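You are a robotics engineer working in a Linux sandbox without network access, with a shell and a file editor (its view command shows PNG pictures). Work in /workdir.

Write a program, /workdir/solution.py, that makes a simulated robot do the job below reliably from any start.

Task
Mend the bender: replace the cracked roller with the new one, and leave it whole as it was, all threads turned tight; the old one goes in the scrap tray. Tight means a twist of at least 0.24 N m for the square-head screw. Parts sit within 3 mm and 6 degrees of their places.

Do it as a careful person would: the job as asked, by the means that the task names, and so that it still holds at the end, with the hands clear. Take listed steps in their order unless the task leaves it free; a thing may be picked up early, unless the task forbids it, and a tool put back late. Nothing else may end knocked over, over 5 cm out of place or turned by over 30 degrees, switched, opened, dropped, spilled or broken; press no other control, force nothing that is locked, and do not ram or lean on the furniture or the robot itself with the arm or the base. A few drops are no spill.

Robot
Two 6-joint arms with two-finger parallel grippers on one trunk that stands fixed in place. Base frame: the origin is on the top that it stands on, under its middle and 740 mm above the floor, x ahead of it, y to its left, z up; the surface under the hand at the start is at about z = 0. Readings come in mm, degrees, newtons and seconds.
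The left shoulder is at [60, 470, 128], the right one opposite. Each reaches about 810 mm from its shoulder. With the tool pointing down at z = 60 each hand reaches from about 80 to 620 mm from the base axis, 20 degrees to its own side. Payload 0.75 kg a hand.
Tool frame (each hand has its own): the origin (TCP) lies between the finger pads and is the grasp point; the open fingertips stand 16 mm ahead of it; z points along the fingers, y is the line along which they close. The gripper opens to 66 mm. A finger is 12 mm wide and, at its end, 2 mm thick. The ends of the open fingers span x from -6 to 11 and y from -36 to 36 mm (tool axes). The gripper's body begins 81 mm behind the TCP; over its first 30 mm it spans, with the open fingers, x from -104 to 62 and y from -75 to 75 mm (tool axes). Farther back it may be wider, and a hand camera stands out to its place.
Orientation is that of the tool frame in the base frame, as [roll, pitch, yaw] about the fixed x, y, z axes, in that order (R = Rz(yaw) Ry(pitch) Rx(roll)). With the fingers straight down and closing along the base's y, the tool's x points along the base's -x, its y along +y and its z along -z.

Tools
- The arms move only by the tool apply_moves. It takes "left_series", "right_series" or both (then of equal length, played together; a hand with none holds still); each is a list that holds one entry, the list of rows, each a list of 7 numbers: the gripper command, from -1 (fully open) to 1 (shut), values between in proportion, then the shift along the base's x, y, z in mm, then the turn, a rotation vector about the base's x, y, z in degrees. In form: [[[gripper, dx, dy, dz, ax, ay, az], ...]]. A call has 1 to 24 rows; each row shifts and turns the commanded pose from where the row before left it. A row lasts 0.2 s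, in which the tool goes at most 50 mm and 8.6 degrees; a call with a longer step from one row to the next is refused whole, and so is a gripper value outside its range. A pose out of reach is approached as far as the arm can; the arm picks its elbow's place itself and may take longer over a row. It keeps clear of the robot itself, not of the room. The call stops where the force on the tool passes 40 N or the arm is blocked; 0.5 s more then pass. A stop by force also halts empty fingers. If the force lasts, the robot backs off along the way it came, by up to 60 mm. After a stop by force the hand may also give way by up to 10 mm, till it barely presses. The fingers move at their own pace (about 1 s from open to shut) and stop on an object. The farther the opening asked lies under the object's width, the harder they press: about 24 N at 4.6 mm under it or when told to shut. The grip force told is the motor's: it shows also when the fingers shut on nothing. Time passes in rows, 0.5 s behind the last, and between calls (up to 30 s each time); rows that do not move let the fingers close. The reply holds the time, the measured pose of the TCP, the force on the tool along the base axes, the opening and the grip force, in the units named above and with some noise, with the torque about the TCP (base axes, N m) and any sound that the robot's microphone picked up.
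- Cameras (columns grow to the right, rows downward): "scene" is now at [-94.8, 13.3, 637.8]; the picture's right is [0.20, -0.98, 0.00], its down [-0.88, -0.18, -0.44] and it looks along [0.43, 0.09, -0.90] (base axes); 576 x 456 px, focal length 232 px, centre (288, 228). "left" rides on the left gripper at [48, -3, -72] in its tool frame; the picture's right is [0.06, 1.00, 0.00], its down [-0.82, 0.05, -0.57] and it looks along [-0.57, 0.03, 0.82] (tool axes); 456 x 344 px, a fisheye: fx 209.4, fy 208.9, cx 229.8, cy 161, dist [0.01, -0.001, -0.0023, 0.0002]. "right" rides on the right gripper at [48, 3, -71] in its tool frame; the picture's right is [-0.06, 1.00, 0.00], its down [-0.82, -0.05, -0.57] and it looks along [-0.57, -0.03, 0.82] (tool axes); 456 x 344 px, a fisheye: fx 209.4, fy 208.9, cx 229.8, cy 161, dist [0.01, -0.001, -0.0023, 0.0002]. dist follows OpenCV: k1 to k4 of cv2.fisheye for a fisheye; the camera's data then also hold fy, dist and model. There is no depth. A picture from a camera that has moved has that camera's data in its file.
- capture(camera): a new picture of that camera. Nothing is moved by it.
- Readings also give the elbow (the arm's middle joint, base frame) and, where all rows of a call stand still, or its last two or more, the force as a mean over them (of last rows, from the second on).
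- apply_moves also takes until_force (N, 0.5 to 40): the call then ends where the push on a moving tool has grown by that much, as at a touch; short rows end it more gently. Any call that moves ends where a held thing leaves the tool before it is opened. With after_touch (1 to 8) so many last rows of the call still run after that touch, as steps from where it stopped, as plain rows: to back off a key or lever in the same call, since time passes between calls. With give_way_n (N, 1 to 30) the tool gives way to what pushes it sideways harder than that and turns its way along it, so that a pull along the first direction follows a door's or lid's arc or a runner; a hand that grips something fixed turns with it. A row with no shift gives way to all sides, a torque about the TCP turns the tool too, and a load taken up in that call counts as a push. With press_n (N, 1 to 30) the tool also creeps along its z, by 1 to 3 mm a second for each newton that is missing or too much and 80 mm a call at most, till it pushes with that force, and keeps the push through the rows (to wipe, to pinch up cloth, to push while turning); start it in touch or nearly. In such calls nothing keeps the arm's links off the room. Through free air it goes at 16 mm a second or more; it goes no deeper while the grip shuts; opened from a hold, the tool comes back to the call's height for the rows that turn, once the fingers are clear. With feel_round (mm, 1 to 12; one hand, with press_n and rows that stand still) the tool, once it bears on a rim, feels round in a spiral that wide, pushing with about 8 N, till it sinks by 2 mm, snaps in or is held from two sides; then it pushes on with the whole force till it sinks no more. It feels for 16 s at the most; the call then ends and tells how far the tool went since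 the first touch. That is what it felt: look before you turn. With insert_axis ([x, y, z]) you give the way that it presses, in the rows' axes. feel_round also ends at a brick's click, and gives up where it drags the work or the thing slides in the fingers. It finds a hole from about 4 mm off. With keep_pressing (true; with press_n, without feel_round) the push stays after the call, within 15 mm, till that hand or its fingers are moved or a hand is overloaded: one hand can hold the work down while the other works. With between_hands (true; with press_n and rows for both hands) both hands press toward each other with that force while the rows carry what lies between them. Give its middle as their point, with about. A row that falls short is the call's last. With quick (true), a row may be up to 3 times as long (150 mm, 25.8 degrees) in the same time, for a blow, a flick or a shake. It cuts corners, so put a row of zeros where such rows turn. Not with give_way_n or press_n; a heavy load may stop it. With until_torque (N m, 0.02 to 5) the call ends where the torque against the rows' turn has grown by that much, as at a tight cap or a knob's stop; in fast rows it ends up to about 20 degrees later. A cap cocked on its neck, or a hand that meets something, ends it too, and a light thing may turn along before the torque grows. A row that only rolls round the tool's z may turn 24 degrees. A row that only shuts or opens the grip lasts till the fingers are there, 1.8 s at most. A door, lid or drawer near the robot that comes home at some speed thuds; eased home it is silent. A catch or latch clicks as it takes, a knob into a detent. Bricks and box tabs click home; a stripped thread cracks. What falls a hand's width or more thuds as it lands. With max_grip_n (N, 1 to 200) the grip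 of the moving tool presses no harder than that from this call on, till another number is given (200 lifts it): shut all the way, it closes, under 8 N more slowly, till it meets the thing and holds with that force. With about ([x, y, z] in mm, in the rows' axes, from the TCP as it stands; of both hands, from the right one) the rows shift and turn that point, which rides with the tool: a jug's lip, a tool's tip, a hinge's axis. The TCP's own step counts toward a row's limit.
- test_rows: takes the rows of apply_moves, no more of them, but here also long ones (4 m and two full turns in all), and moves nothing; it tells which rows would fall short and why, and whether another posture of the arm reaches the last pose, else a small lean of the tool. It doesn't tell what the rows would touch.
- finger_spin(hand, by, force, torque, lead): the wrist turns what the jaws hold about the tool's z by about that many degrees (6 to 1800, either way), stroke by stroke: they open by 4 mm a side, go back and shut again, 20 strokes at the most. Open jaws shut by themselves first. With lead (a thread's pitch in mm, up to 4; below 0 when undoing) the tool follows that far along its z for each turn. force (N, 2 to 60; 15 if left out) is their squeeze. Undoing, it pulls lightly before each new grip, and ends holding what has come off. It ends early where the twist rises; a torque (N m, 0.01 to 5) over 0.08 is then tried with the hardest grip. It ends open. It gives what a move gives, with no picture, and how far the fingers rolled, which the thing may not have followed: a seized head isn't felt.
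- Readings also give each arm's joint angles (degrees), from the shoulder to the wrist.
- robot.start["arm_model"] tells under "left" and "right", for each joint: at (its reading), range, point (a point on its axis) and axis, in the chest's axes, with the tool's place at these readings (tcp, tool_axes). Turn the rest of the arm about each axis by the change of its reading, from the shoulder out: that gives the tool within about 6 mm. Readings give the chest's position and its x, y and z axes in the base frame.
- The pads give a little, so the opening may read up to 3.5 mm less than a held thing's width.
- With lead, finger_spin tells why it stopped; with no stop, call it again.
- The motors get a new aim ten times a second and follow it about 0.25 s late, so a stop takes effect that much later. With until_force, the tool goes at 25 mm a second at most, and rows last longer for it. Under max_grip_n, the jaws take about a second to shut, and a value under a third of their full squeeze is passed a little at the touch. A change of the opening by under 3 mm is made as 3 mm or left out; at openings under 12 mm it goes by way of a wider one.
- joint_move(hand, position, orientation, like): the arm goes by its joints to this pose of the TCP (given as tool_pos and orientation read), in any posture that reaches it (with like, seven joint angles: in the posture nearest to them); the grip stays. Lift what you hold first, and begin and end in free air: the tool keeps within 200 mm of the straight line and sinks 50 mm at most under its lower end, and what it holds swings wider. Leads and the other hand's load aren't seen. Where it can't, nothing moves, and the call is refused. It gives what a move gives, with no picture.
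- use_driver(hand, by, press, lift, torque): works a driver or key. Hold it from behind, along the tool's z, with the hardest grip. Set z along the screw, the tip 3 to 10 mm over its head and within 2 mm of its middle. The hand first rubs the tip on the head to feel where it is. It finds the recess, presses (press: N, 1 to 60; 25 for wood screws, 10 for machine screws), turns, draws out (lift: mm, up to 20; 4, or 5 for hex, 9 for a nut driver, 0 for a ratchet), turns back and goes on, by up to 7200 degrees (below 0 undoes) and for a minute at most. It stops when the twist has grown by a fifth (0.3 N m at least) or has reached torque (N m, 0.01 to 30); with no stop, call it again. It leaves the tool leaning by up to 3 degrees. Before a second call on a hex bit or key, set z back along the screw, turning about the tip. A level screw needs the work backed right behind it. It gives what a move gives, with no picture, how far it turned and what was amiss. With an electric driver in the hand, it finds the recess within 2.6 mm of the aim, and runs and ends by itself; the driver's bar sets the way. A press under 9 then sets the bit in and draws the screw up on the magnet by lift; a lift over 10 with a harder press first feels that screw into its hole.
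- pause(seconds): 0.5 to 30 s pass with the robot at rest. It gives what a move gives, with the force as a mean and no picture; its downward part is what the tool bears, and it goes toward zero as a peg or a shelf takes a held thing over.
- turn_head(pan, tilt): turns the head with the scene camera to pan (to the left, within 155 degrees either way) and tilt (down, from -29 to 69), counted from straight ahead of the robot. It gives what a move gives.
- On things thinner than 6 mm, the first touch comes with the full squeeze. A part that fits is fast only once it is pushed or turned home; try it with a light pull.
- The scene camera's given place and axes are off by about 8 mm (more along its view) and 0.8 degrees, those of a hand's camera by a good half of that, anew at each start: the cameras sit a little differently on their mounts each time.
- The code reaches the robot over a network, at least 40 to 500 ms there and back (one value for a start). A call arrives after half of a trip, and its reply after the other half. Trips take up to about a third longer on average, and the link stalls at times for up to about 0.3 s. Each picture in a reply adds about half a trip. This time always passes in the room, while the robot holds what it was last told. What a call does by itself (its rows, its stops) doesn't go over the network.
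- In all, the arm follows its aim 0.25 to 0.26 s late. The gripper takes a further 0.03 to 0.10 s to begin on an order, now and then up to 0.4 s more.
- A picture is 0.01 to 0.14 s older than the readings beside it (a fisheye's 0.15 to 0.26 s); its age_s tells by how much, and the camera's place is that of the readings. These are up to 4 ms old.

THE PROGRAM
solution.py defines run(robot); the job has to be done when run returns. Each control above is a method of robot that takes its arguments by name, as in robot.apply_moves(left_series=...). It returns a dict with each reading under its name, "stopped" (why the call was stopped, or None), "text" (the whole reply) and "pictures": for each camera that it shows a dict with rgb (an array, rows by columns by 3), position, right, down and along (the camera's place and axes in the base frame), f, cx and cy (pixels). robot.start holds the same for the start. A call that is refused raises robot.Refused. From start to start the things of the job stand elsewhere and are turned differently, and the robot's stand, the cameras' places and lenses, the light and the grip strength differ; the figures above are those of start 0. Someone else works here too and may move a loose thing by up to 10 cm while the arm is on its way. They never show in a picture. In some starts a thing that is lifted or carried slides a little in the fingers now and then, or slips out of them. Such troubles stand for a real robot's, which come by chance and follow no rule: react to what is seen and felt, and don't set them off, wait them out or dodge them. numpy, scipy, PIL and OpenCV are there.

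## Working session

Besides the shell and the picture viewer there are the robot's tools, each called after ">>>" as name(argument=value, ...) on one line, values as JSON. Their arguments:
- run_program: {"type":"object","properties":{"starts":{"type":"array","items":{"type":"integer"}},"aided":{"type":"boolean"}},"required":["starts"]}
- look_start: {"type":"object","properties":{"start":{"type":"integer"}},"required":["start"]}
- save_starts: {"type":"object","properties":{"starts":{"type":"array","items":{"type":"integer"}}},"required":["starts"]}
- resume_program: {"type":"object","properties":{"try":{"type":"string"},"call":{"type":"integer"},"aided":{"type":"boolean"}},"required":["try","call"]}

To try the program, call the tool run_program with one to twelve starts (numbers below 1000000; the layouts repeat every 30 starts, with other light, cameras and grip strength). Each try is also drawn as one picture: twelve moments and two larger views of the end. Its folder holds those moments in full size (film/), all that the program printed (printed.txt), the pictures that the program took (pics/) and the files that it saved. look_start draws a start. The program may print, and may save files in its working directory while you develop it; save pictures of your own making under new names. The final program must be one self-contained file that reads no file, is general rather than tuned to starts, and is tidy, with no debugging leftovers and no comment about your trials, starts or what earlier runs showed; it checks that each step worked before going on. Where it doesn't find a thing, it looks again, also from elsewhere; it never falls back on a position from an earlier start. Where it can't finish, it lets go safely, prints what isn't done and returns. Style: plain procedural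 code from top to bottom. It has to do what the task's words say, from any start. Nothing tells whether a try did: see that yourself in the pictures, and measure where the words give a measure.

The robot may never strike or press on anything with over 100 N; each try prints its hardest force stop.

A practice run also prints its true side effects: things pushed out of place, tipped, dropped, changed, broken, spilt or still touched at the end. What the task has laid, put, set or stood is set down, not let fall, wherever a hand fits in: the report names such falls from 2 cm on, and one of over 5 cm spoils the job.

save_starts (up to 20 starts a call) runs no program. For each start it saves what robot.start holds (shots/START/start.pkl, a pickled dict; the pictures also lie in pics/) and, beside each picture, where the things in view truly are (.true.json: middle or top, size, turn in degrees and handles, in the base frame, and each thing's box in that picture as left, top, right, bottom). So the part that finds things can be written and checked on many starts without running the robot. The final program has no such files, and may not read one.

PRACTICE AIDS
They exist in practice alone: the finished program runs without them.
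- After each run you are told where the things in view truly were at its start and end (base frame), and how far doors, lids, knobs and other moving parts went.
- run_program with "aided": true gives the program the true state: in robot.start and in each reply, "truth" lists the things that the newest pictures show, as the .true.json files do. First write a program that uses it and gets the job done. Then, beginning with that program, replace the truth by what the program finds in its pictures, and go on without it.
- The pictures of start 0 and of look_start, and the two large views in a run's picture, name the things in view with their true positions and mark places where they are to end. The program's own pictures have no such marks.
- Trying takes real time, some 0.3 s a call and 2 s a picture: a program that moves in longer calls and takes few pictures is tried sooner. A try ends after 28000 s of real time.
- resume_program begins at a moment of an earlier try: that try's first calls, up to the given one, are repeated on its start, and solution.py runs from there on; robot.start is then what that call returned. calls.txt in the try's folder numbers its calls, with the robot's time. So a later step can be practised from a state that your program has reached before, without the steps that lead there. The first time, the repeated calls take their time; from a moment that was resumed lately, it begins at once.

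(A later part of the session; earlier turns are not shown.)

```bash
cd /workdir; cat src/g_job.py
```

```text
# ---------------------------------------------------------------- handling

POST_TOP = 47.0


def check_way(arm, stopped):
    if stopped:
        raise Trouble(f"the {arm.name} hand was stopped: {stopped}")


def check_grip(arm, width, stopped=None):
    if abs(arm.width - width) > 3.5:
        arm.held, arm.load = None, 0.0
        raise Trouble(f"the {arm.name} jaws stand at {arm.width} mm instead of {width} mm")
    check_way(arm, stopped)


def held_pose(arm):
    return tool_pose(arm) @ arm.held


def put(arm, pose, stride=5.0):
    """Take the held part in a straight line to this pose."""
    return go(arm, pose @ np.linalg.inv(arm.held), stride)


def come_down(arm, grip):
    check_way(arm, go(arm, grip, 6.0))
    if tool_pose(arm)[2, 3] > grip[2, 3] + 6:
        raise Trouble(f"the {arm.name} fingers stand on something")


def let_go(arm, width, height=30.0):
    set_jaws(arm, width)
    arm.held, arm.load = None, 0.0
    go(arm, within_reach(arm, lifted(tool_pose(arm), height)), 8.0)


def free_hand(arm):
    """Lower what the hand holds till it rests, let go and rise."""
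    if arm.held is not None:
        go(arm, lifted(tool_pose(arm), -held_pose(arm)[2, 3] - 4), 4.0, until_force=14)
    if arm.held is not None or tool_pose(arm)[2, 3] < 100:
        let_go(arm, min(OPENING, max(arm.width + 14, 44)), 45)


def line_up(arm, hover, mouth, width, see_held):
    """Bring the held part to this pose, judged by the lower end of its bore, which is so high above its origin.

    Returns what see_held gave last."""
    for _ in range(6):
        check_grip(arm, width, settle(arm, hover @ np.linalg.inv(arm.held)))
        seen = see_held()
        miss = carry(held_pose(arm), mouth * UP) - carry(hover, mouth * UP)
        note('hover', miss, turn_between(hover, held_pose(arm)))
        if np.linalg.norm(miss[:2]) < 1.0 and np.linalg.norm(turn_between(hover, held_pose(arm))) < 2.0:
            break
    return seen


# ---------------------------------------------------------------- getting to know the place

def survey(shop):
    """Find the bender, and measure each hand's camera and each arm's errors on its plate."""
    for arm in shop.arms:
        set_jaws(arm, OPENING)
        park(arm)
        rest(arm)
        seat = seat_camera(arm.name, [(take_picture(shop, arm.name), arm.width)])
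        note('seat', seat is not None)
        arm.mount, arm.taught = arm.mount if seat is None else seat, False
    shop.bench = search_table(shop, "bench")
    last = nearest_arm(shop, shop.bench)
    for trust, arm in zip((0.9, 0.5), sorted(shop.arms, key=lambda arm: arm is last)):
        near_end = min((shop.bench @ frame((0, y, 170)) for y in (0, -110)), key=lambda end: level_gap(end, PARKED[arm.name]))
        look_from(shop, use(shop, arm), pointing_down(near_end[:3, 3], 180))
        if not arm.taught:
            raise Trouble(f"the {arm.name} hand's camera does not make out the bender")
        error = trust * (arm.read - tool_pose(arm))[:3, 3] * (1, 1, 0)
        arm.offset = inverse(arm, moved(tool_pose(arm), error), arm.joints) - arm.joints
        shop.bench, shop.scene_error = moved(shop.bench, error), shop.scene_error + error
        note('bench', shop.bench[:3, 3], arm.offset)
    shop.lever, shop.rollers = shop.bench, {"old": lifted(shop.bench, PLATE_TOP)}
    return True


# ---------------------------------------------------------------- the screw

PITCH = 1.25
THREAD = 4.2 * 360          # degrees from tight to free
HEAD_WIDTH = 10.8           # what the jaws read on the square head's flats
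TIGHT_GRIP = 77.5           # the TCP's height on the head of the tight screw
LOOSE_GRIP = 82.5           # and on the head of the loose one


def screw_grip(shop, heading, height, aside=0.5):
    return shop.bench @ pointing_down((0, 0, height), heading) @ frame((-aside, 0, 0))


def stroke_ends(shop, arm):
    """The least and the greatest heading over the screw that the wrist allows, a multiple of 90 degrees apart."""
    ahead = 180 - heading_of(shop.bench)
    wrist, turned = (posture(arm, screw_grip(shop, ahead + more, 100), 10)[5] for more in (0, 1))
    headings = [heading for heading in range(-360, 721, 90) if abs(wrist + (heading - ahead) * (turned - wrist)) < 166]
    return headings[0], headings[-1]


def come_down_on_screw(shop, arm, grip, tolerance, opening=46):
    hover = lifted(grip, 97 - grip[2, 3])
    set_jaws(arm, opening)
    for _ in range(4):
        settle(arm, hover)
        look(shop, arm)
        if level_gap(tool_pose(arm), hover) > tolerance:
            settle_within(arm, hover, tolerance)
        go(arm, grip, 5.0)
        if level_gap(tool_pose(arm), grip) < tolerance + 0.4 and abs(tool_pose(arm)[2, 3] - grip[2, 3]) < 2.0:
            return
        go(arm, hover, 8.0)
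    come_down(arm, grip)


def shut_on_head(arm):
    """Shut the jaws on the screw; where they catch its wider flange, again from higher up."""
    for _ in range(2):
        set_jaws(arm, 0)
        if arm.width < HEAD_WIDTH + 3.5:
            return
        note('flange', arm)
        set_jaws(arm, 34)
        check_way(arm, settle(arm, lifted(tool_pose(arm), 2.5)))
    set_jaws(arm, 0)


def grip_afresh(shop, arm, heading, back, height):
    """Open the jaws, turn them back by so much to this heading and shut them on the head again."""
    set_jaws(arm, 40)
    check_way(arm, roll(arm, back))
    grip = screw_grip(shop, heading, height)
    for _ in range(4):
        check_way(arm, settle(arm, grip))
        if level_gap(tool_pose(arm), grip) < 2.0 and abs(tool_pose(arm)[2, 3] - height) < 2.0:
            break
    shut_on_head(arm)


def undo_screw(shop):
    """Turn the screw out of its thread. It stays standing in the disc."""
    arm = use(shop, nearest_arm(shop, shop.bench))
    first, last = stroke_ends(shop, arm)
    look_from(shop, arm, screw_grip(shop, first, 130))
    come_down_on_screw(shop, arm, screw_grip(shop, first, TIGHT_GRIP + min(5.0, PITCH * shop.undone / 360)), 1.2)
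    shut_on_head(arm)
    while True:
        rise = PITCH * np.clip(THREAD - shop.undone - 180, 0, last - first) / 360
        check_grip(arm, HEAD_WIDTH, roll(arm, last - first, rise))
        shop.undone += last - first
        note('undo', shop.undone, arm)
        if shop.undone > THREAD + 270:
            break
        grip_afresh(shop, arm, first, first - last, min(LOOSE_GRIP, TIGHT_GRIP + PITCH * shop.undone / 360))
    shop.undone = THREAD
    let_go(arm, 40)
    return True


def centre_disc(shop, arm, heading):
    """If the disc lies off the post, shut the jaws on it along that way, which pushes it to the middle."""
    for _ in range(5):
        sights = (see_disc(look_from(shop, arm, screw_grip(shop, heading + turn, 130)), shop.bench) for turn in (0, 90, -90))
        offset = next((sight for sight in sights if sight is not None), None)
        if offset is None:
            raise Trouble("the disc does not show on the lever")
        if np.linalg.norm(offset) < 2.5:
            return
        across_it = heading + wrap(np.degrees(np.arctan2(offset[1], offset[0])) + 90 - heading, 180)
        travel(arm, screw_grip(shop, across_it, 110))
        come_down_on_screw(shop, arm, screw_grip(shop, across_it, 66, 4), 1.0, OPENING)
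        set_jaws(arm, 34)
        note('disc', arm)
        let_go(arm, OPENING, 35)


def centre_screw(shop, arm, heading, nudge):
    """Shut the jaws on the loose screw from two sides in turn, which stands it upright over its hole."""
    found = 0
    for side in (-90, 0) * 3:
        come_down_on_screw(shop, arm, moved(screw_grip(shop, heading + side, LOOSE_GRIP), nudge), 0.7)
        set_jaws(arm, 0)
        if arm.width > HEAD_WIDTH + 1.5:
            set_jaws(arm, 26)
            roll(arm, -25)
            set_jaws(arm, 0)
            roll(arm, 25)
        note('flats', arm)
        found = found + 1 if abs(arm.width - HEAD_WIDTH) < 1.5 else 0
        if found >= 2 and side == 0:
            return
        let_go(arm, 46, 16)
    raise Trouble("the jaws do not find the screw's head")


def run_screw_in(shop):
    """Start the screw in its thread and turn it down till it bears on the disc."""
    if shop.attempt and not put_lever_back(shop):
        return False
    arm = use(shop, nearest_arm(shop, shop.bench))
    last, first = stroke_ends(shop, arm)
    centre_disc(shop, arm, (first + last) / 2)
    look_from(shop, arm, screw_grip(shop, first - 90, 130))
    centre_screw(shop, arm, first, 1.1 * STAR[max(0, shop.attempt - 1) % len(STAR)])
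    go(arm, lifted(tool_pose(arm), -3), 2.0)
    for turned in range(0, int(THREAD + 720), first - last):
        if turned:
            grip_afresh(shop, arm, first, first - last, max(TIGHT_GRIP, LOOSE_GRIP - PITCH * turned / 360))
        stopped = roll(arm, last - first, -PITCH * (first - last) / 360, 12.0, until_torque=0.15)
        note('in', turned, arm, stopped)
        check_grip(arm, HEAD_WIDTH)
        shop.undone -= first - last
        if stopped:
            shop.flats = heading_of(np.linalg.inv(shop.bench) @ tool_pose(arm))
            let_go(arm, 40)
            return shop.undone < 360 or not undo_screw(shop)
    raise Trouble("the screw has not taken its thread")


def tighten_screw(shop):
    """Twist the screw till the torque, less the wrist's own friction, is well over what is asked."""
    arm = use(shop, nearest_arm(shop, shop.bench))
    middle = np.mean(stroke_ends(shop, arm))
    heading = middle + wrap(shop.flats - middle, 90)
    travel(arm, screw_grip(shop, heading + 12, 105))
    friction = []
    for _ in range(3):
        roll(arm, -4)
        friction.append(arm.torque[2])
    come_down_on_screw(shop, arm, screw_grip(shop, heading, TIGHT_GRIP, (1.5, 0.5, 2.5)[shop.attempt % 3]), 0.8)
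    shut_on_head(arm)
    if abs(arm.width - HEAD_WIDTH) > 1.5:
        shop.flats += 15 if arm.width > HEAD_WIDTH else 0
        raise Trouble("the jaws are not on the flats of the screw's head")
    twist = 0.0
    note('flats', np.array(friction) * 100, arm)
    for _ in range(20):
        roll(arm, -4)
        note('tight', arm)
        twist = max(twist, arm.torque[2] - max(0.0, np.mean(friction)))
        if arm.width < HEAD_WIDTH + 0.7:
            shop.flats = heading_of(np.linalg.inv(shop.bench) @ tool_pose(arm))
        if twist > 0.42 or arm.width > HEAD_WIDTH + 1.6:        # the head's corners prise the jaws apart
            break
    roll(arm, 3)
    let_go(arm, 40)
    print(f"The screw was twisted with {twist:.2f} N m.")
    return twist > (0.36 if shop.attempt < 2 else 0.29)


# ---------------------------------------------------------------- the lever, with the disc and the screw riding on its eye

BAR_WIDTH = 21.7
LEVER_GRIP = pointing_down((0, -64, 51), 270) @ frame((-2, 0, 0))       # in the lever's axes, where it balances
ASIDE = frame((70, -14, -0.5), (0, 0, -29))                             # on its rest and its pin, clear of the post


def find_lever(shop):
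    """Measure the lever and its disc from two sides; the arm is left over the place to grip."""
    arm = use(shop, nearest_arm(shop, shop.lever @ LEVER_GRIP))
    set_jaws(arm, OPENING)
    side = min((0, 180), key=lambda side: abs(wrap(heading_of(shop.lever) + side - 180)))
    level = frame(shop.lever[:3, 3] * (1, 1, 0), (0, 0, heading_of(shop.lever)))
    pictures = [look_from(shop, arm, level @ pointing_down((0, -95, 140), side) @ frame((-8, 0, 0)))]
    guess, score = best_match(pictures[0], carry(level, (0, -95, 46)), 230, 2, LEVER_PATTERN, range(0, 360, 2))
    note('lever match', score)
    lever = see_lever(pictures, guess, None, (6, 6, 0.5, 0.3, 0.1, 3)) if score > 0.4 else None
    if lever is None:
        shop.lever = search_table(shop, "lever")
        raise Trouble("the lever is not where it was left")
    shop.lever = lever
    pictures.append(look_from(shop, arm, lifted(lever @ LEVER_GRIP, 55)))
    cocked = see_lever(pictures, lever, None, (6, 6, 6, 4, 0.1, 3))
    lever = cocked if cocked is not None and cocked[2, 3] > 4 else see_lever(pictures, lever, None, (6, 6, 0.3, 0.3, 0.1, 3))
    if lever is None:
        raise Trouble("the lever's outline does not show")
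    shop.lever, shop.disc = lever, see_disc(pictures[0], lever)
    return arm


def see_held_lever(shop, arm):
    picture = look(shop, arm)
    lever = see_lever([picture], held_pose(arm), shop.disc, (1, 0.05, 0.5, 4, 0.05, 2))
    if lever is not None:
        arm.held = np.linalg.inv(tool_pose(arm)) @ lever
    shop.lever = held_pose(arm)


def lift_lever(shop, arm):
    """Grip the lever and lift it level till its eye is above the post."""
    grip = shop.lever @ LEVER_GRIP
    set_jaws(arm, 48)
    settle_within(arm, lifted(grip, 22), 2.0)
    come_down(arm, grip)
    check_grip(arm, BAR_WIDTH, set_jaws(arm, 0))
    look(shop, arm)
    arm.held, arm.load = np.linalg.inv(tool_pose(arm)) @ shop.lever, 5.4
    level = frame(shop.lever[:3, 3] * (1, 1, 0), (0, 0, heading_of(shop.lever)))
    for height in (26, 30, 34):
        check_grip(arm, BAR_WIDTH, put(arm, lifted(level, height)))
        see_held_lever(shop, arm)
        if shop.lever[2, 3] > 20:
            return True
    check_grip(arm, BAR_WIDTH, put(arm, level))
    let_go(arm, 48)
    return False


def put_lever_aside(shop, arm):
    aside = shop.bench @ ASIDE
    check_grip(arm, BAR_WIDTH, put(arm, lifted(aside, 25), 10.0))
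    see_held_lever(shop, arm)
    check_grip(arm, BAR_WIDTH, put(arm, lifted(aside, -3)))
    shop.lever = held_pose(arm)
    let_go(arm, 48)


def lies_at(lever, goal, slack, angle):
    return level_gap(lever, goal) < slack and abs(wrap(heading_of(lever) - heading_of(goal))) < angle and lever[2, 3] < 4


def take_lever_off(shop):
    arm = find_lever(shop)
    if lies_at(shop.lever, shop.bench @ ASIDE, 12, 10):
        return True
    if lift_lever(shop, arm):
        put_lever_aside(shop, arm)
    else:
        shop.undone = THREAD - 360
        undo_screw(shop)
    return False


def straighten_lever(shop, arm):
    """Shut the jaws on the bar where it should lie, which swings it there about the post."""
    grip = shop.bench @ frame((0, -32, 3)) @ LEVER_GRIP
    set_jaws(arm, OPENING)
    travel(arm, lifted(grip, 22))
    look(shop, arm)
    settle_within(arm, lifted(grip, 22), 0.8)
    come_down(arm, grip)
    set_jaws(arm, 17)
    let_go(arm, 48)


def put_lever_back(shop):
    arm = find_lever(shop)
    if lies_at(shop.lever, shop.bench, 2.8, 9):
        if abs(carry(np.linalg.inv(shop.bench) @ shop.lever, (0, -95, 0))[0]) < 1.5 + 0.1 * shop.attempt:
            return True
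        straighten_lever(shop, arm)
    elif lift_lever(shop, arm):
        hover = shop.bench @ frame((0, -0.5, 21))
        check_grip(arm, BAR_WIDTH, put(arm, lifted(hover, 4), 10.0))
        see_held_lever(shop, arm)
        line_up(arm, hover, 34, BAR_WIDTH, lambda: see_held_lever(shop, arm))
        for along in (0, 6, -5, 3, 0):         # sliding to and fro takes the eye off the post's rim
            check_grip(arm, BAR_WIDTH, put(arm, shop.bench @ frame((0, along, -1)), 4.0))
            note('slide', (held_pose(arm) - shop.bench)[:3, 3], arm)
        shop.lever = shop.bench
        let_go(arm, 48)
    return False


# ---------------------------------------------------------------- the rollers

ROLLER_WIDTH = 49.8
ROLLER_POINTS = np.vstack([25 * outward(np.arange(0.0, 360, 45)), np.zeros(3)])


def middle_of(roller):
    return carry(roller, 11 * UP)


def on_rim(roller):
    return roller[2, 2] < 0.5


def clears_faces(grip, roller):
    """Whether jaws in this pose would shut across the roller's round side."""
    return abs(grip[:3, 1] @ roller[:3, 2]) < 0.2


def roller_grips(pose, lean=0):
    middle = middle_of(pose) + (-2 if on_rim(pose) else 2) * UP
    grips = [pointing_down(middle, heading) @ frame(turn=(0, lean, 0)) @ frame((-2, 0, -10)) for heading in range(0, 360, 15)]
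    return [grip for grip in grips if clears_faces(grip, pose)]


def choose_grip(shop, age, goal):
    """The arm and the grip for the roller: upright, and by an arm that also reaches the goal, if that can be."""
    things = obstacles(shop, without=[age, "post"])
    able = [arm for arm in shop.arms if best_pose(shop, [arm], roller_grips(goal), things)]
    takers, tall = [arm for arm in able if arm is not shop.giver], [thing for thing in things if thing[3] > 100]
    for arms, leans, near in ((takers, [0], things), (able, [0], things), (shop.arms, [0], things),
                              (shop.arms, [-20, 20], things), (shop.arms, [-35, 35], things), (shop.arms, [0], tall)):
        grips = [grip for lean in leans for grip in roller_grips(shop.rollers[age], lean)]
        fresh = [grip for grip in grips if all(abs(wrap(heading_of(grip) - blind)) > 35 for blind in shop.blind[-2:])]
        choice = best_pose(shop, arms, fresh, near) or best_pose(shop, arms, grips, near)
        if choice:
            return choice
    raise Trouble(f"no hand gets at the {age} roller")


def see_lying_roller(shop, arm, age):
    """Measure the roller under the hand; returns how far it is from where it was thought to be."""
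    picture, near = without_disc(look(shop, arm), shop.lever), frame(middle_of(shop.rollers[age]) * (1, 1, 0))
    pose = see_roller(picture, age, near, 125, (0, 6, 12, 22, 34, 46), 2)
    if pose is None:
        x, y, _ = carry(np.linalg.inv(shop.bench), near[:3, 3])
        pose = see_roller_on_rim(picture, age, lifted(near, PLATE_TOP * (PLATE[0] < x < PLATE[1] and PLATE[2] < y < PLATE[3])))
    if pose is None:
        shop.blind.append(heading_of(tool_pose(arm)))
        raise Trouble(f"the {arm.name} hand's camera does not find the {age} roller")
    shop.rollers[age] = pose
    return level_gap(frame(middle_of(pose)), near)


def go_over_roller(shop, age, goal):
    """Find the things on the table anew and bring an open hand just over the roller; returns the arm and its grip."""
    shop.tray, shop.key = search_table(shop, "tray"), search_table(shop, "key", needed=False)
    for name in shop.loose:
        pose = search_table(shop, name, needed=name == age)
        shop.rollers.update({} if pose is None else {name: pose})
    for _ in range(5):
        arm, grip = choose_grip(shop, age, goal())
        set_jaws(use(shop, arm), OPENING)
        travel(arm, within_reach(arm, lifted(grip, 115)))
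        for slack in (20, 6):
            before = shop.rollers[age]
            strayed = see_lying_roller(shop, arm, age) > slack or not clears_faces(grip, shop.rollers[age])
            grip = moved(grip, middle_of(shop.rollers[age]) - middle_of(before))
            grip = lifted(grip, max(0.0, 20 - grip[2, 3]))
            if strayed or elbow_room(carry(grip, hand_points(OPENING)), obstacles(shop, without=[age, "post"])) <= 0:
                break
            check_way(arm, go(arm, lifted(grip, 45)))
        else:
            return arm, grip
    raise Trouble(f"no grip is found on the {age} roller")


def see_held_roller(shop, arm, age, tilt=4.0):
    """Measure how the roller sits in the jaws; returns whether it shows near where it was."""
    picture = look(shop, arm)
    pose = see_roller(picture, age, held_pose(arm), 46, (-10, -5, 0, 5), tilt)
    if pose is not None:
        arm.held = np.linalg.inv(tool_pose(arm)) @ pose
    return pose is not None


def take_roller(shop, arm, age, grip):
    settle_within(arm, lifted(grip, 26), 2.0)
    come_down(arm, grip)
    check_grip(arm, ROLLER_WIDTH, set_jaws(arm, 0))
    arm.held, arm.load = np.linalg.inv(tool_pose(arm)) @ shop.rollers[age], 2.8
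    shop.loose.add(age)
    if on_rim(shop.rollers[age]):       # it is to be set down leaning by 45 degrees, from where it settles on its face
        arm.held = frame(middle_of(arm.held), (0, -135, 0)) @ frame((0, 0, -25))
    else:
        see_held_roller(shop, arm, age, 0.5)


def pose_to_place(shop, arm, age, place):
    """The tool pose with the most room that stands the held roller on this place; None if there is none."""
    poses = [place @ frame(turn=(0, 0, heading)) @ np.linalg.inv(arm.held) for heading in range(0, 360, 15)]
    choice = best_pose(shop, [arm], poses, obstacles(shop, without=[age, "post"]))
    return choice and choice[1]


def carry_roller(shop, arm, age, end):
    """Lift the roller and carry it to just over this tool pose."""
    points = np.vstack([hand_points(ROLLER_WIDTH), carry(arm.held, ROLLER_POINTS)])
    way = low_way(arm, end, points, obstacles(shop, without=[age]))
    for extra in (0, 6):
        check_grip(arm, ROLLER_WIDTH, go(arm, lifted(way[0], extra), 6.0))
        if tool_pose(arm)[2, 3] > way[0][2, 3] - 5:
            break
    check_grip(arm, ROLLER_WIDTH, follow(arm, way_through(arm, way[1:])))
    see_held_roller(shop, arm, age)


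def upright(arm, place):
    """The held roller's pose when it stands on this place, turned as it is now."""
    return frame(place[:3, 3], (0, 0, heading_of(held_pose(arm))))


def set_roller_down(shop, arm, age, place):
    place = upright(arm, place)
    check_grip(arm, ROLLER_WIDTH, put(arm, lifted(place, 10)))
    check_grip(arm, ROLLER_WIDTH, put(arm, lifted(place, -3), 4.0))
    note('down', held_pose(arm)[:3, 3], arm)
    shop.rollers[age] = place
    let_go(arm, 62, 45)


def hand_over(shop, giver, age, goal):
    """Set the held roller down where the other arm reaches it too, near the way to the goal."""
    shop.giver, taker = giver, next(arm for arm in shop.arms if arm is not giver)
    things, here = obstacles(shop, without=[age]), shop.rollers[age]
    places = [frame((x, y, 0)) for x in range(110, 400, 20) for y in range(-80, 81, 20)]
    for place in sorted(places, key=lambda p: level_gap(p, here) + level_gap(p, goal) + abs(p[1, 3])):
        if elbow_room(carry(place, ROLLER_POINTS), things) > 22 and best_pose(shop, [taker], roller_grips(place), things):
            end = pose_to_place(shop, giver, age, place)
            if end is not None:
                carry_roller(shop, giver, age, end)
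                return set_roller_down(shop, giver, age, place)
    raise Trouble("there is no place to hand the roller over")


def in_tray(shop, pose):
    return (np.abs((np.linalg.inv(shop.tray) @ pose)[:2, 3]) < (58, 43)).all()


def scrap_old_roller(shop):
    if "old" in shop.loose:
        shop.tray, shop.rollers["old"] = search_table(shop, "tray"), search_table(shop, "old")
        if in_tray(shop, shop.rollers["old"]):
            return True
    arm, grip = go_over_roller(shop, "old", lambda: lifted(shop.tray, 4))
    take_roller(shop, arm, "old", grip)
    for _ in range(3):
        floor = lifted(shop.tray, 4)
        end = pose_to_place(shop, arm, "old", floor)
        if end is None:
            hand_over(shop, arm, "old", floor)
            return False
        carry_roller(shop, arm, "old", lifted(end, 44))
        shop.tray = see_tray(look(shop, arm), shop.tray)
        if level_gap(shop.tray, floor) < 20:
            set_roller_down(shop, arm, "old", floor)
            return False
    raise Trouble("the scrap tray does not stay put")


def lower_over_post(shop, arm, seat):
    """Line the held roller up with the post and slide it down; returns whether it went on."""
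    for nudge in STAR:
        target = moved(seat, 2 * nudge)
        if posture(arm, lifted(target, 47) @ np.linalg.inv(arm.held), 14) is None:
            break
        seen = line_up(arm, lifted(target, 43), 0, ROLLER_WIDTH, lambda: see_held_roller(shop, arm, "new"))
        for slide in STAR:
            check_grip(arm, ROLLER_WIDTH, put(arm, moved(target, 3 * slide + 26 * UP), 4.0))
            note('slide', (held_pose(arm) - seat)[:3, 3], arm)
            if held_pose(arm)[2, 3] < POST_TOP - 4.5:
                break
        swivelled = (not see_held_roller(shop, arm, "new") and seen) or held_pose(arm)[2, 2] < np.cos(np.radians(8))
        note('mouth', (held_pose(arm) - seat)[:3, 3], arm, swivelled)
        if held_pose(arm)[2, 3] < POST_TOP - 3.5 and not swivelled:
            for push in (2, 7):
                check_grip(arm, ROLLER_WIDTH, put(arm, lifted(target, -push)))
                note('seat', (held_pose(arm) - seat)[:3, 3], arm)
                if held_pose(arm)[2, 3] < seat[2, 3] + 3:
                    break
            return True
        check_grip(arm, ROLLER_WIDTH, put(arm, lifted(target, 47)))
        if swivelled:
            break
    return False


def fit_new_roller(shop):
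    def is_seated():
        return level_gap(shop.rollers["new"], seat) < 3 and shop.rollers["new"][2, 3] < PLATE_TOP + 4

    seat = lifted(shop.bench, PLATE_TOP)
    shop.backdrop = shop.backdrop or next(table_views(shop, False))
    arm, grip = go_over_roller(shop, "new", lambda: seat)
    if is_seated():
        return True
    take_roller(shop, arm, "new", grip)
    end = pose_to_place(shop, arm, "new", seat)
    if end is None or on_rim(shop.rollers["new"]):
        hand_over(shop, arm, "new", seat)
        return False
    carry_roller(shop, arm, "new", end)
    if not lower_over_post(shop, arm, upright(arm, seat)):
        hand_over(shop, arm, "new", seat)
        return False
    shop.rollers["new"] = seat
    let_go(arm, 62, 60)
    see_lying_roller(shop, arm, "new")
    return is_seated()


# ---------------------------------------------------------------- the job

STEPS = [("find the bender", survey, 3), ("undo the screw", undo_screw, 6), ("take the lever off", take_lever_off, 8),
         ("put the cracked roller in the scrap tray", scrap_old_roller, 12), ("fit the new roller", fit_new_roller, 12),
         ("put the lever back", put_lever_back, 12), ("run the screw in", run_screw_in, 9), ("tighten the screw", tighten_screw, 10)]


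def keep_trying(shop, step, attempts):
    """Run a step till it has seen or felt that it is done."""
    shop.setbacks = 0
    for shop.attempt in range(attempts):
        try:
            if step(shop):
                return True
        except (Trouble, shop.robot.Refused) as trouble:
            print(f"Setback: {trouble}.")
            note_trouble(trouble)
            shop.setbacks += 1
            for arm in shop.arms:
                with suppress(Trouble, shop.robot.Refused):
                    free_hand(arm)
    return False


def run(robot):
    shop = SimpleNamespace(robot=robot, arms=[make_arm(robot, "left"), make_arm(robot, "right")], head=None,
                           gains={}, blind=[], giver=None, backdrop=None, scene_error=np.zeros(3), undone=0.0, loose={"new"})
    for done, (_, step, attempts) in enumerate(STEPS):
        if not keep_trying(shop, step, attempts):
            print("Not done:", "; ".join(what for what, _, _ in STEPS[done:]) + ".")
            break
    else:
        print("The bender is mended.")
    for arm in shop.arms:
        with suppress(Trouble, robot.Refused):
            park(arm)
```

```bash
cd /workdir; cat src/e_room.py src/f_look.py
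```

```text
# ---------------------------------------------------------------- room for the hands

def block(pose, half_x, half_y, radius, top):
    """Something that stands on the table: a rounded rectangle and its height."""
    return frame(pose[:3, 3] * (1, 1, 0), (0, 0, heading_of(pose))), np.array([half_x, half_y]), radius, top


def obstacles(shop, without=()):
    bench, lever = shop.bench, shop.lever
    things = {
        "pole": [block(frame(), 0, 0, 22, 900), block(frame(), 0, 0, 50, 25)],
        "plate": [block(bench @ frame((0, -50, 0)), 65, 130, 0, PLATE_TOP - 5), block(bench @ frame((0, -120, 0)), 25, 7, 0, 34),
                  block(bench @ frame((-46, 62, 0)), 8, 18, 0, 42)],
        "post": [block(bench, 0, 0, 10, POST_TOP)],
        "lever": [block(lever @ frame((0, -106, 0)), 0, 106, 11, 51), block(lever, 0, 0, 22, 56), block(lever, 0, 0, 12, 76)],
        "tray": [block(shop.tray @ frame((x, y, 0)), 73 * (x == 0), 58 * (y == 0), 3, 35)
                 for x, y in ((73, 0), (-73, 0), (0, 58), (0, -58))],
        "key": [] if shop.key is None else [block(shop.key, 0, 0, 40, 28), block(shop.key, 32, 0, 16, 118)]}
    things.update({age: [block(pose, 0, 0, 25, pose[2, 3] + 22)] for age, pose in shop.rollers.items()})
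    return [part for name, parts in things.items() if name not in without for part in parts]


def hand_points(width):
    """Points on the outside of the fingers, the rail and both cameras, in the tool's axes."""
    fingers = [(x, side * (width / 2 + y), z) for side in (-1, 1)
               for xs, ys, z in (((-2, 8), (2,), TIP), ((-13, 14), (4, 16), -15), ((-25, 20), (8, 30), -45))
               for x in xs for y in ys]
    rail = [(x, y, -81) for x in (-28, 28) for y in range(-75, 76, 25)]
    cameras = [(x, y, -81) for x in (-104, -78, -52) for y in (-25, 0, 25)] + [(62, 0, -60), (48, -14, -60), (48, 14, -60)]
    return np.array(fingers + rail + cameras, float)


def gaps_to(points, thing):
    pose, half, radius, _ = thing
    return np.linalg.norm(np.maximum(np.abs(carry(np.linalg.inv(pose), points)[..., :2]) - half, 0), axis=-1) - radius


def elbow_room(points, things):
    """The least sideways gap between these points and the things that reach up to them."""
    return min(np.where(points[:, 2] < thing[3] + 5, gaps_to(points, thing), 99).min() for thing in things)


def best_pose(shop, arms, poses, things):
    """Of these tool poses the one with the most room, and the arm for it; None if there is no room."""
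    options = []
    for arm in arms:
        for pose in poses:
            joints = posture(arm, pose)
            if joints is not None and posture(arm, lifted(pose, 110 - pose[2, 3])) is not None:
                points = carry(pose, hand_points(OPENING))
                room = elbow_room(points, things)
                far_out = max(0.0, points[:, 0].max() - shop.bench[0, 3] - 130)
                if room > 2:
                    options.append((min(room, 25) - 0.02 * abs(joints[5]) - 0.1 * far_out + 0.1 * min(joints[2], 60), arm, pose))
    return max(options, key=lambda option: option[0])[1:] if options else None


def clearing(poses, points, things):
    """How far each tool pose has to rise for these points to pass over the low things, and how they crowd the tall ones."""
    placed = np.einsum("nij,mj->nmi", poses[:, :3, :3], points) + poses[:, None, :3, 3]
    rises, crowding = np.maximum(0, PLATE_TOP + 8 - placed[..., 2].min(1)), 0.0
    for thing in things:
        gaps, top = gaps_to(placed, thing), thing[3]
        if top > CRUISE:
            crowding += np.maximum(0, 22 - gaps).sum()
        else:
            rises = np.maximum(rises, np.where(gaps < 20, top + 13 - placed[..., 2], 0).max(1))
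    return rises, crowding


def low_way(arm, end, points, things):
    """Tool poses to just over the end, round the tall things and close over the low ones."""
    start = tool_pose(arm)
    count = 4 + int(max(level_gap(start, end) / 16, abs(sweep_turn(arm, start, end)) / 6))
    poses = sweep(arm, start, end, np.zeros((count, 3)))
    first, last = start[:3, 3].copy(), end[:3, 3].copy()
    first[2] = last[2] = min(first[2], last[2])
    parts, options = np.linspace(0, 1, count)[:, None], []
    for bow in [(x, y, 0) for x in range(-160, 161, 40) for y in range(-160, 161, 40)]:
        poses[:, :3, 3] = first + (last - first) * parts + np.sin(np.pi * parts) * bow
        rises, crowding = clearing(poses, points, things)
        rises = (maximum_filter1d(rises, 3) - 14.0 * np.abs(np.arange(count) - np.arange(count)[:, None])).max(1)
        places = poses[:, :3, 3] + rises[:, None] * UP
        lengths = np.linalg.norm(np.diff(places, axis=0), axis=1)
        reach = np.linalg.norm((places - arm.points[1])[:, :2], axis=1) + 0.4 * np.maximum(places[:, 2] - 110, 0)
        strays = (reach > max(565, reach[0], reach[-1])) | (reach < 190) | (places[:, 0] > max(400, first[0], last[0]))
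        options.append((lengths @ (1 + rises[1:] / 25) + 100 * crowding + 1e4 * strays.sum(), places))
    poses[:, :3, 3] = min(options, key=lambda option: option[0])[1]
    return list(poses)


# ---------------------------------------------------------------- looking for the things

PARKED = {"left": pointing_down((230, 400, 230), 180), "right": pointing_down((230, -400, 230), 180)}
HEAD_VIEWS = [(0, 66), (35, 62), (-35, 62), (0, 52)]
HAND_VIEWS = [pointing_down((x, y, 210), heading) for x, heading in ((330, 0), (260, 180)) for y in (110, -110)]
CALLED = {"bench": "the bender", "lever": "the lever", "tray": "the scrap tray", "old": "the old roller", "new": "the new roller"}
TINTS = {"old": "rust", "new": "steel"}
STAR = np.vstack([np.zeros(3), outward(np.array([0.0, 180, 60, 240, 120, 300]))])       # a place, and ways to try from it


def park(arm):
    if level_gap(tool_pose(arm), PARKED[arm.name]) > 20:
        travel(arm, PARKED[arm.name])


def use(shop, arm):
    """Send the other arm out of the way."""
    for other in shop.arms:
        if other is not arm:
            park(other)
    return arm


def nearest_arm(shop, pose):
    return min(shop.arms, key=lambda arm: np.linalg.norm((arm.points[1] - pose[:3, 3])[:2]))


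def spot(picture, name):
    """The rough pose of a thing anywhere on the table; None if the picture does not show it."""
    if name == "new":
        place, score = best_ring(picture, (50, 0, 22), 520, 2, "steel")
        return frame(place * (1, 1, 0)) if score > 0.48 else None
    pattern, height, headings, least = SCENE_PATTERNS[name]
    pose, score = best_match(picture, (220, 0, height), 540, 3, pattern, headings)
    if name == "bench":
        pose = best_match(picture, carry(pose, height * UP), 220, 1, pattern, heading_of(pose) + np.arange(-4, 4.1, 0.5))[0]
    return pose if score > least else None


def spot_new_steel(picture, before):
    """The place where steel has turned up since an earlier picture; None if there is none."""
    (grid, now), (_, then) = (plan_view(view, (220, 0, 40), 420, 3) for view in (picture, before))
    gain = cv2.blur(tints(now)["steel"] - tints(then)["steel"], (11, 11))
    note('gain', gain.max(), grid.reshape(-1, 3)[gain.argmax()])
    return frame(grid.reshape(-1, 3)[gain.argmax()] * (1, 1, 0)) if gain.max() > 0.25 else None


def hand_picture(shop, arm):
    """A picture of the hand's camera, once the arm has come to rest."""
    for _ in range(3):
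        before = arm.read
        rest(arm)
        if np.linalg.norm((arm.read - before)[:3, 3]) < 1.0:
            break
    picture = take_picture(shop, arm.name)
    return dict(picture, rgb=blank_fingers(picture, arm.mount, arm.width), camera=tool_pose(arm) @ arm.mount)


def table_views(shop, with_hands):
    """One picture of the table after another: from the head, turned this way and that, then from the hands."""
    for arm in shop.arms:
        park(arm)
    for view in HEAD_VIEWS:
        if view != shop.head:
            shop.robot.turn_head(pan=view[0], tilt=view[1])
            shop.robot.pause(seconds=0.5)
            shop.head = view
        picture = take_picture(shop, "scene")
        yield dict(picture, camera=moved(picture["camera"], shop.scene_error))
    for pose in HAND_VIEWS if with_hands else []:
        arm = use(shop, nearest_arm(shop, pose))
        set_jaws(arm, OPENING)
        travel(arm, pose)
        yield hand_picture(shop, arm)


def search_table(shop, name, needed=True):
    """The rough pose of a thing on the table; None if it is neither found nor needed."""
    for picture in table_views(shop, needed or name == "new"):
        pose = spot(without_disc(picture, shop.lever) if name == "new" else picture, name)
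        note('spot', name, None if pose is None else pose[:3, 3], None if pose is None else round(heading_of(pose), 1))
        if pose is not None:
            return pose
    if name == "new" and shop.backdrop:         # on its rim it shows no ring
        pose = spot_new_steel(next(table_views(shop, False)), shop.backdrop)
    if needed and pose is None:
        raise Trouble(f"no camera finds {CALLED[name]}")
    return pose


def look(shop, arm):
    """A picture of the hand's camera. Over the plate it also teaches the arm its joints' offsets."""
    picture = hand_picture(shop, arm)
    tool = np.linalg.inv(shop.bench) @ tool_pose(arm)
    count = 0
    if abs(tool[0, 3]) < 85 and -195 < tool[1, 3] < 95:
        for search in (False, True) if arm.taught else (True,):
            camera, count = find_camera(picture, tool @ arm.mount, search)
            joints = inverse(arm, shop.bench @ camera @ np.linalg.inv(arm.mount), arm.joints + arm.offset)
            if count >= (50 if arm.taught else 100) and joints is not None:
                arm.offset, arm.taught = joints - arm.joints, True
                break
    picture["camera"] = tool_pose(arm) @ arm.mount
    note_look(shop, arm, count, tool)
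    return picture


def look_from(shop, arm, pose):
    """Look from this pose or, after a setback, from another side of it each time."""
    travel(arm, within_reach(arm, moved(pose, 20 * STAR[shop.setbacks % len(STAR)])))
    return look(shop, arm)


def see_roller(picture, age, near, half, heights, tilt):
    """The roller's pose, if it lies near this one at one of these heights above it; else None."""
    place, score = max((best_ring(picture, near[:3, 3] + (22 + height) * UP, half, 1, TINTS[age]) for height in heights),
                       key=lambda ring: ring[1])
    guess = near.copy()
    guess[:3, 3] = place - 22 * near[:3, 2]
    pose, share = fit_outline([picture], guess, roller_outline(TINTS[age]), 22 * UP, (8, 8, 6, tilt, tilt, 0.01))
    note_part(age, pose, score, share)
    return pose if score > 0.2 and share > 0.5 else None


def see_roller_on_rim(picture, age, near):
    """The roller's pose, if it stands on its rim near this place on the table or the plate; else None."""
    pattern = [(TINTS[age], (-11, 11, -23, 23), 1.6), (TINTS[age], (-23, 23, -35, 35), -0.6)]
    pose, score = best_match(picture, carry(near, 33 * UP), 70, 1, pattern, range(0, 180, 5))
    pose = lifted(pose, near[2, 3] + 25) @ frame((-11, 0, 0), (0, 90, 0))
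    note_part(age, pose, score, heading_of(pose @ frame(turn=(0, -90, 0))))
    return pose if score > 0.55 else None


def see_tray(picture, near):
    pose, score = best_match(picture, carry(near, 33 * UP), 220, 2, TRAY_PATTERN, heading_of(near) + np.arange(-40, 41, 5))
    note('see tray', pose[:3, 3], score)
    if score < 0.3:
        raise Trouble("the scrap tray does not show under the hand")
    return pose


def see_disc(picture, lever):
    """The disc's offset from the middle of the lever's eye; None if it does not lie there."""
    place, score = best_match(picture, carry(lever, 53 * UP), 44, 1, DISC_PATTERN, [0])
    guess = moved(lever, (place[:3, 3] - carry(lever, 53 * UP)) * (1, 1, 0))
    pose, share = fit_outline([picture], guess, lambda eye: [disc_edges(eye, (0, 0))], 53 * UP, (8, 8, 0.01, 0.01, 0.01, 0.01))
    note_part('disc', pose, score, share)
    return (np.linalg.inv(lever) @ pose)[:2, 3] if score > 0.3 and share > 0.4 else None


def see_lever(pictures, guess, disc, spread):
    pose, share = fit_outline(pictures, guess, lever_outline(disc), np.array([0, -64, 40]), spread)
    note_part('lever', pose, 0, share)
    return pose if share > 0.5 else None
```

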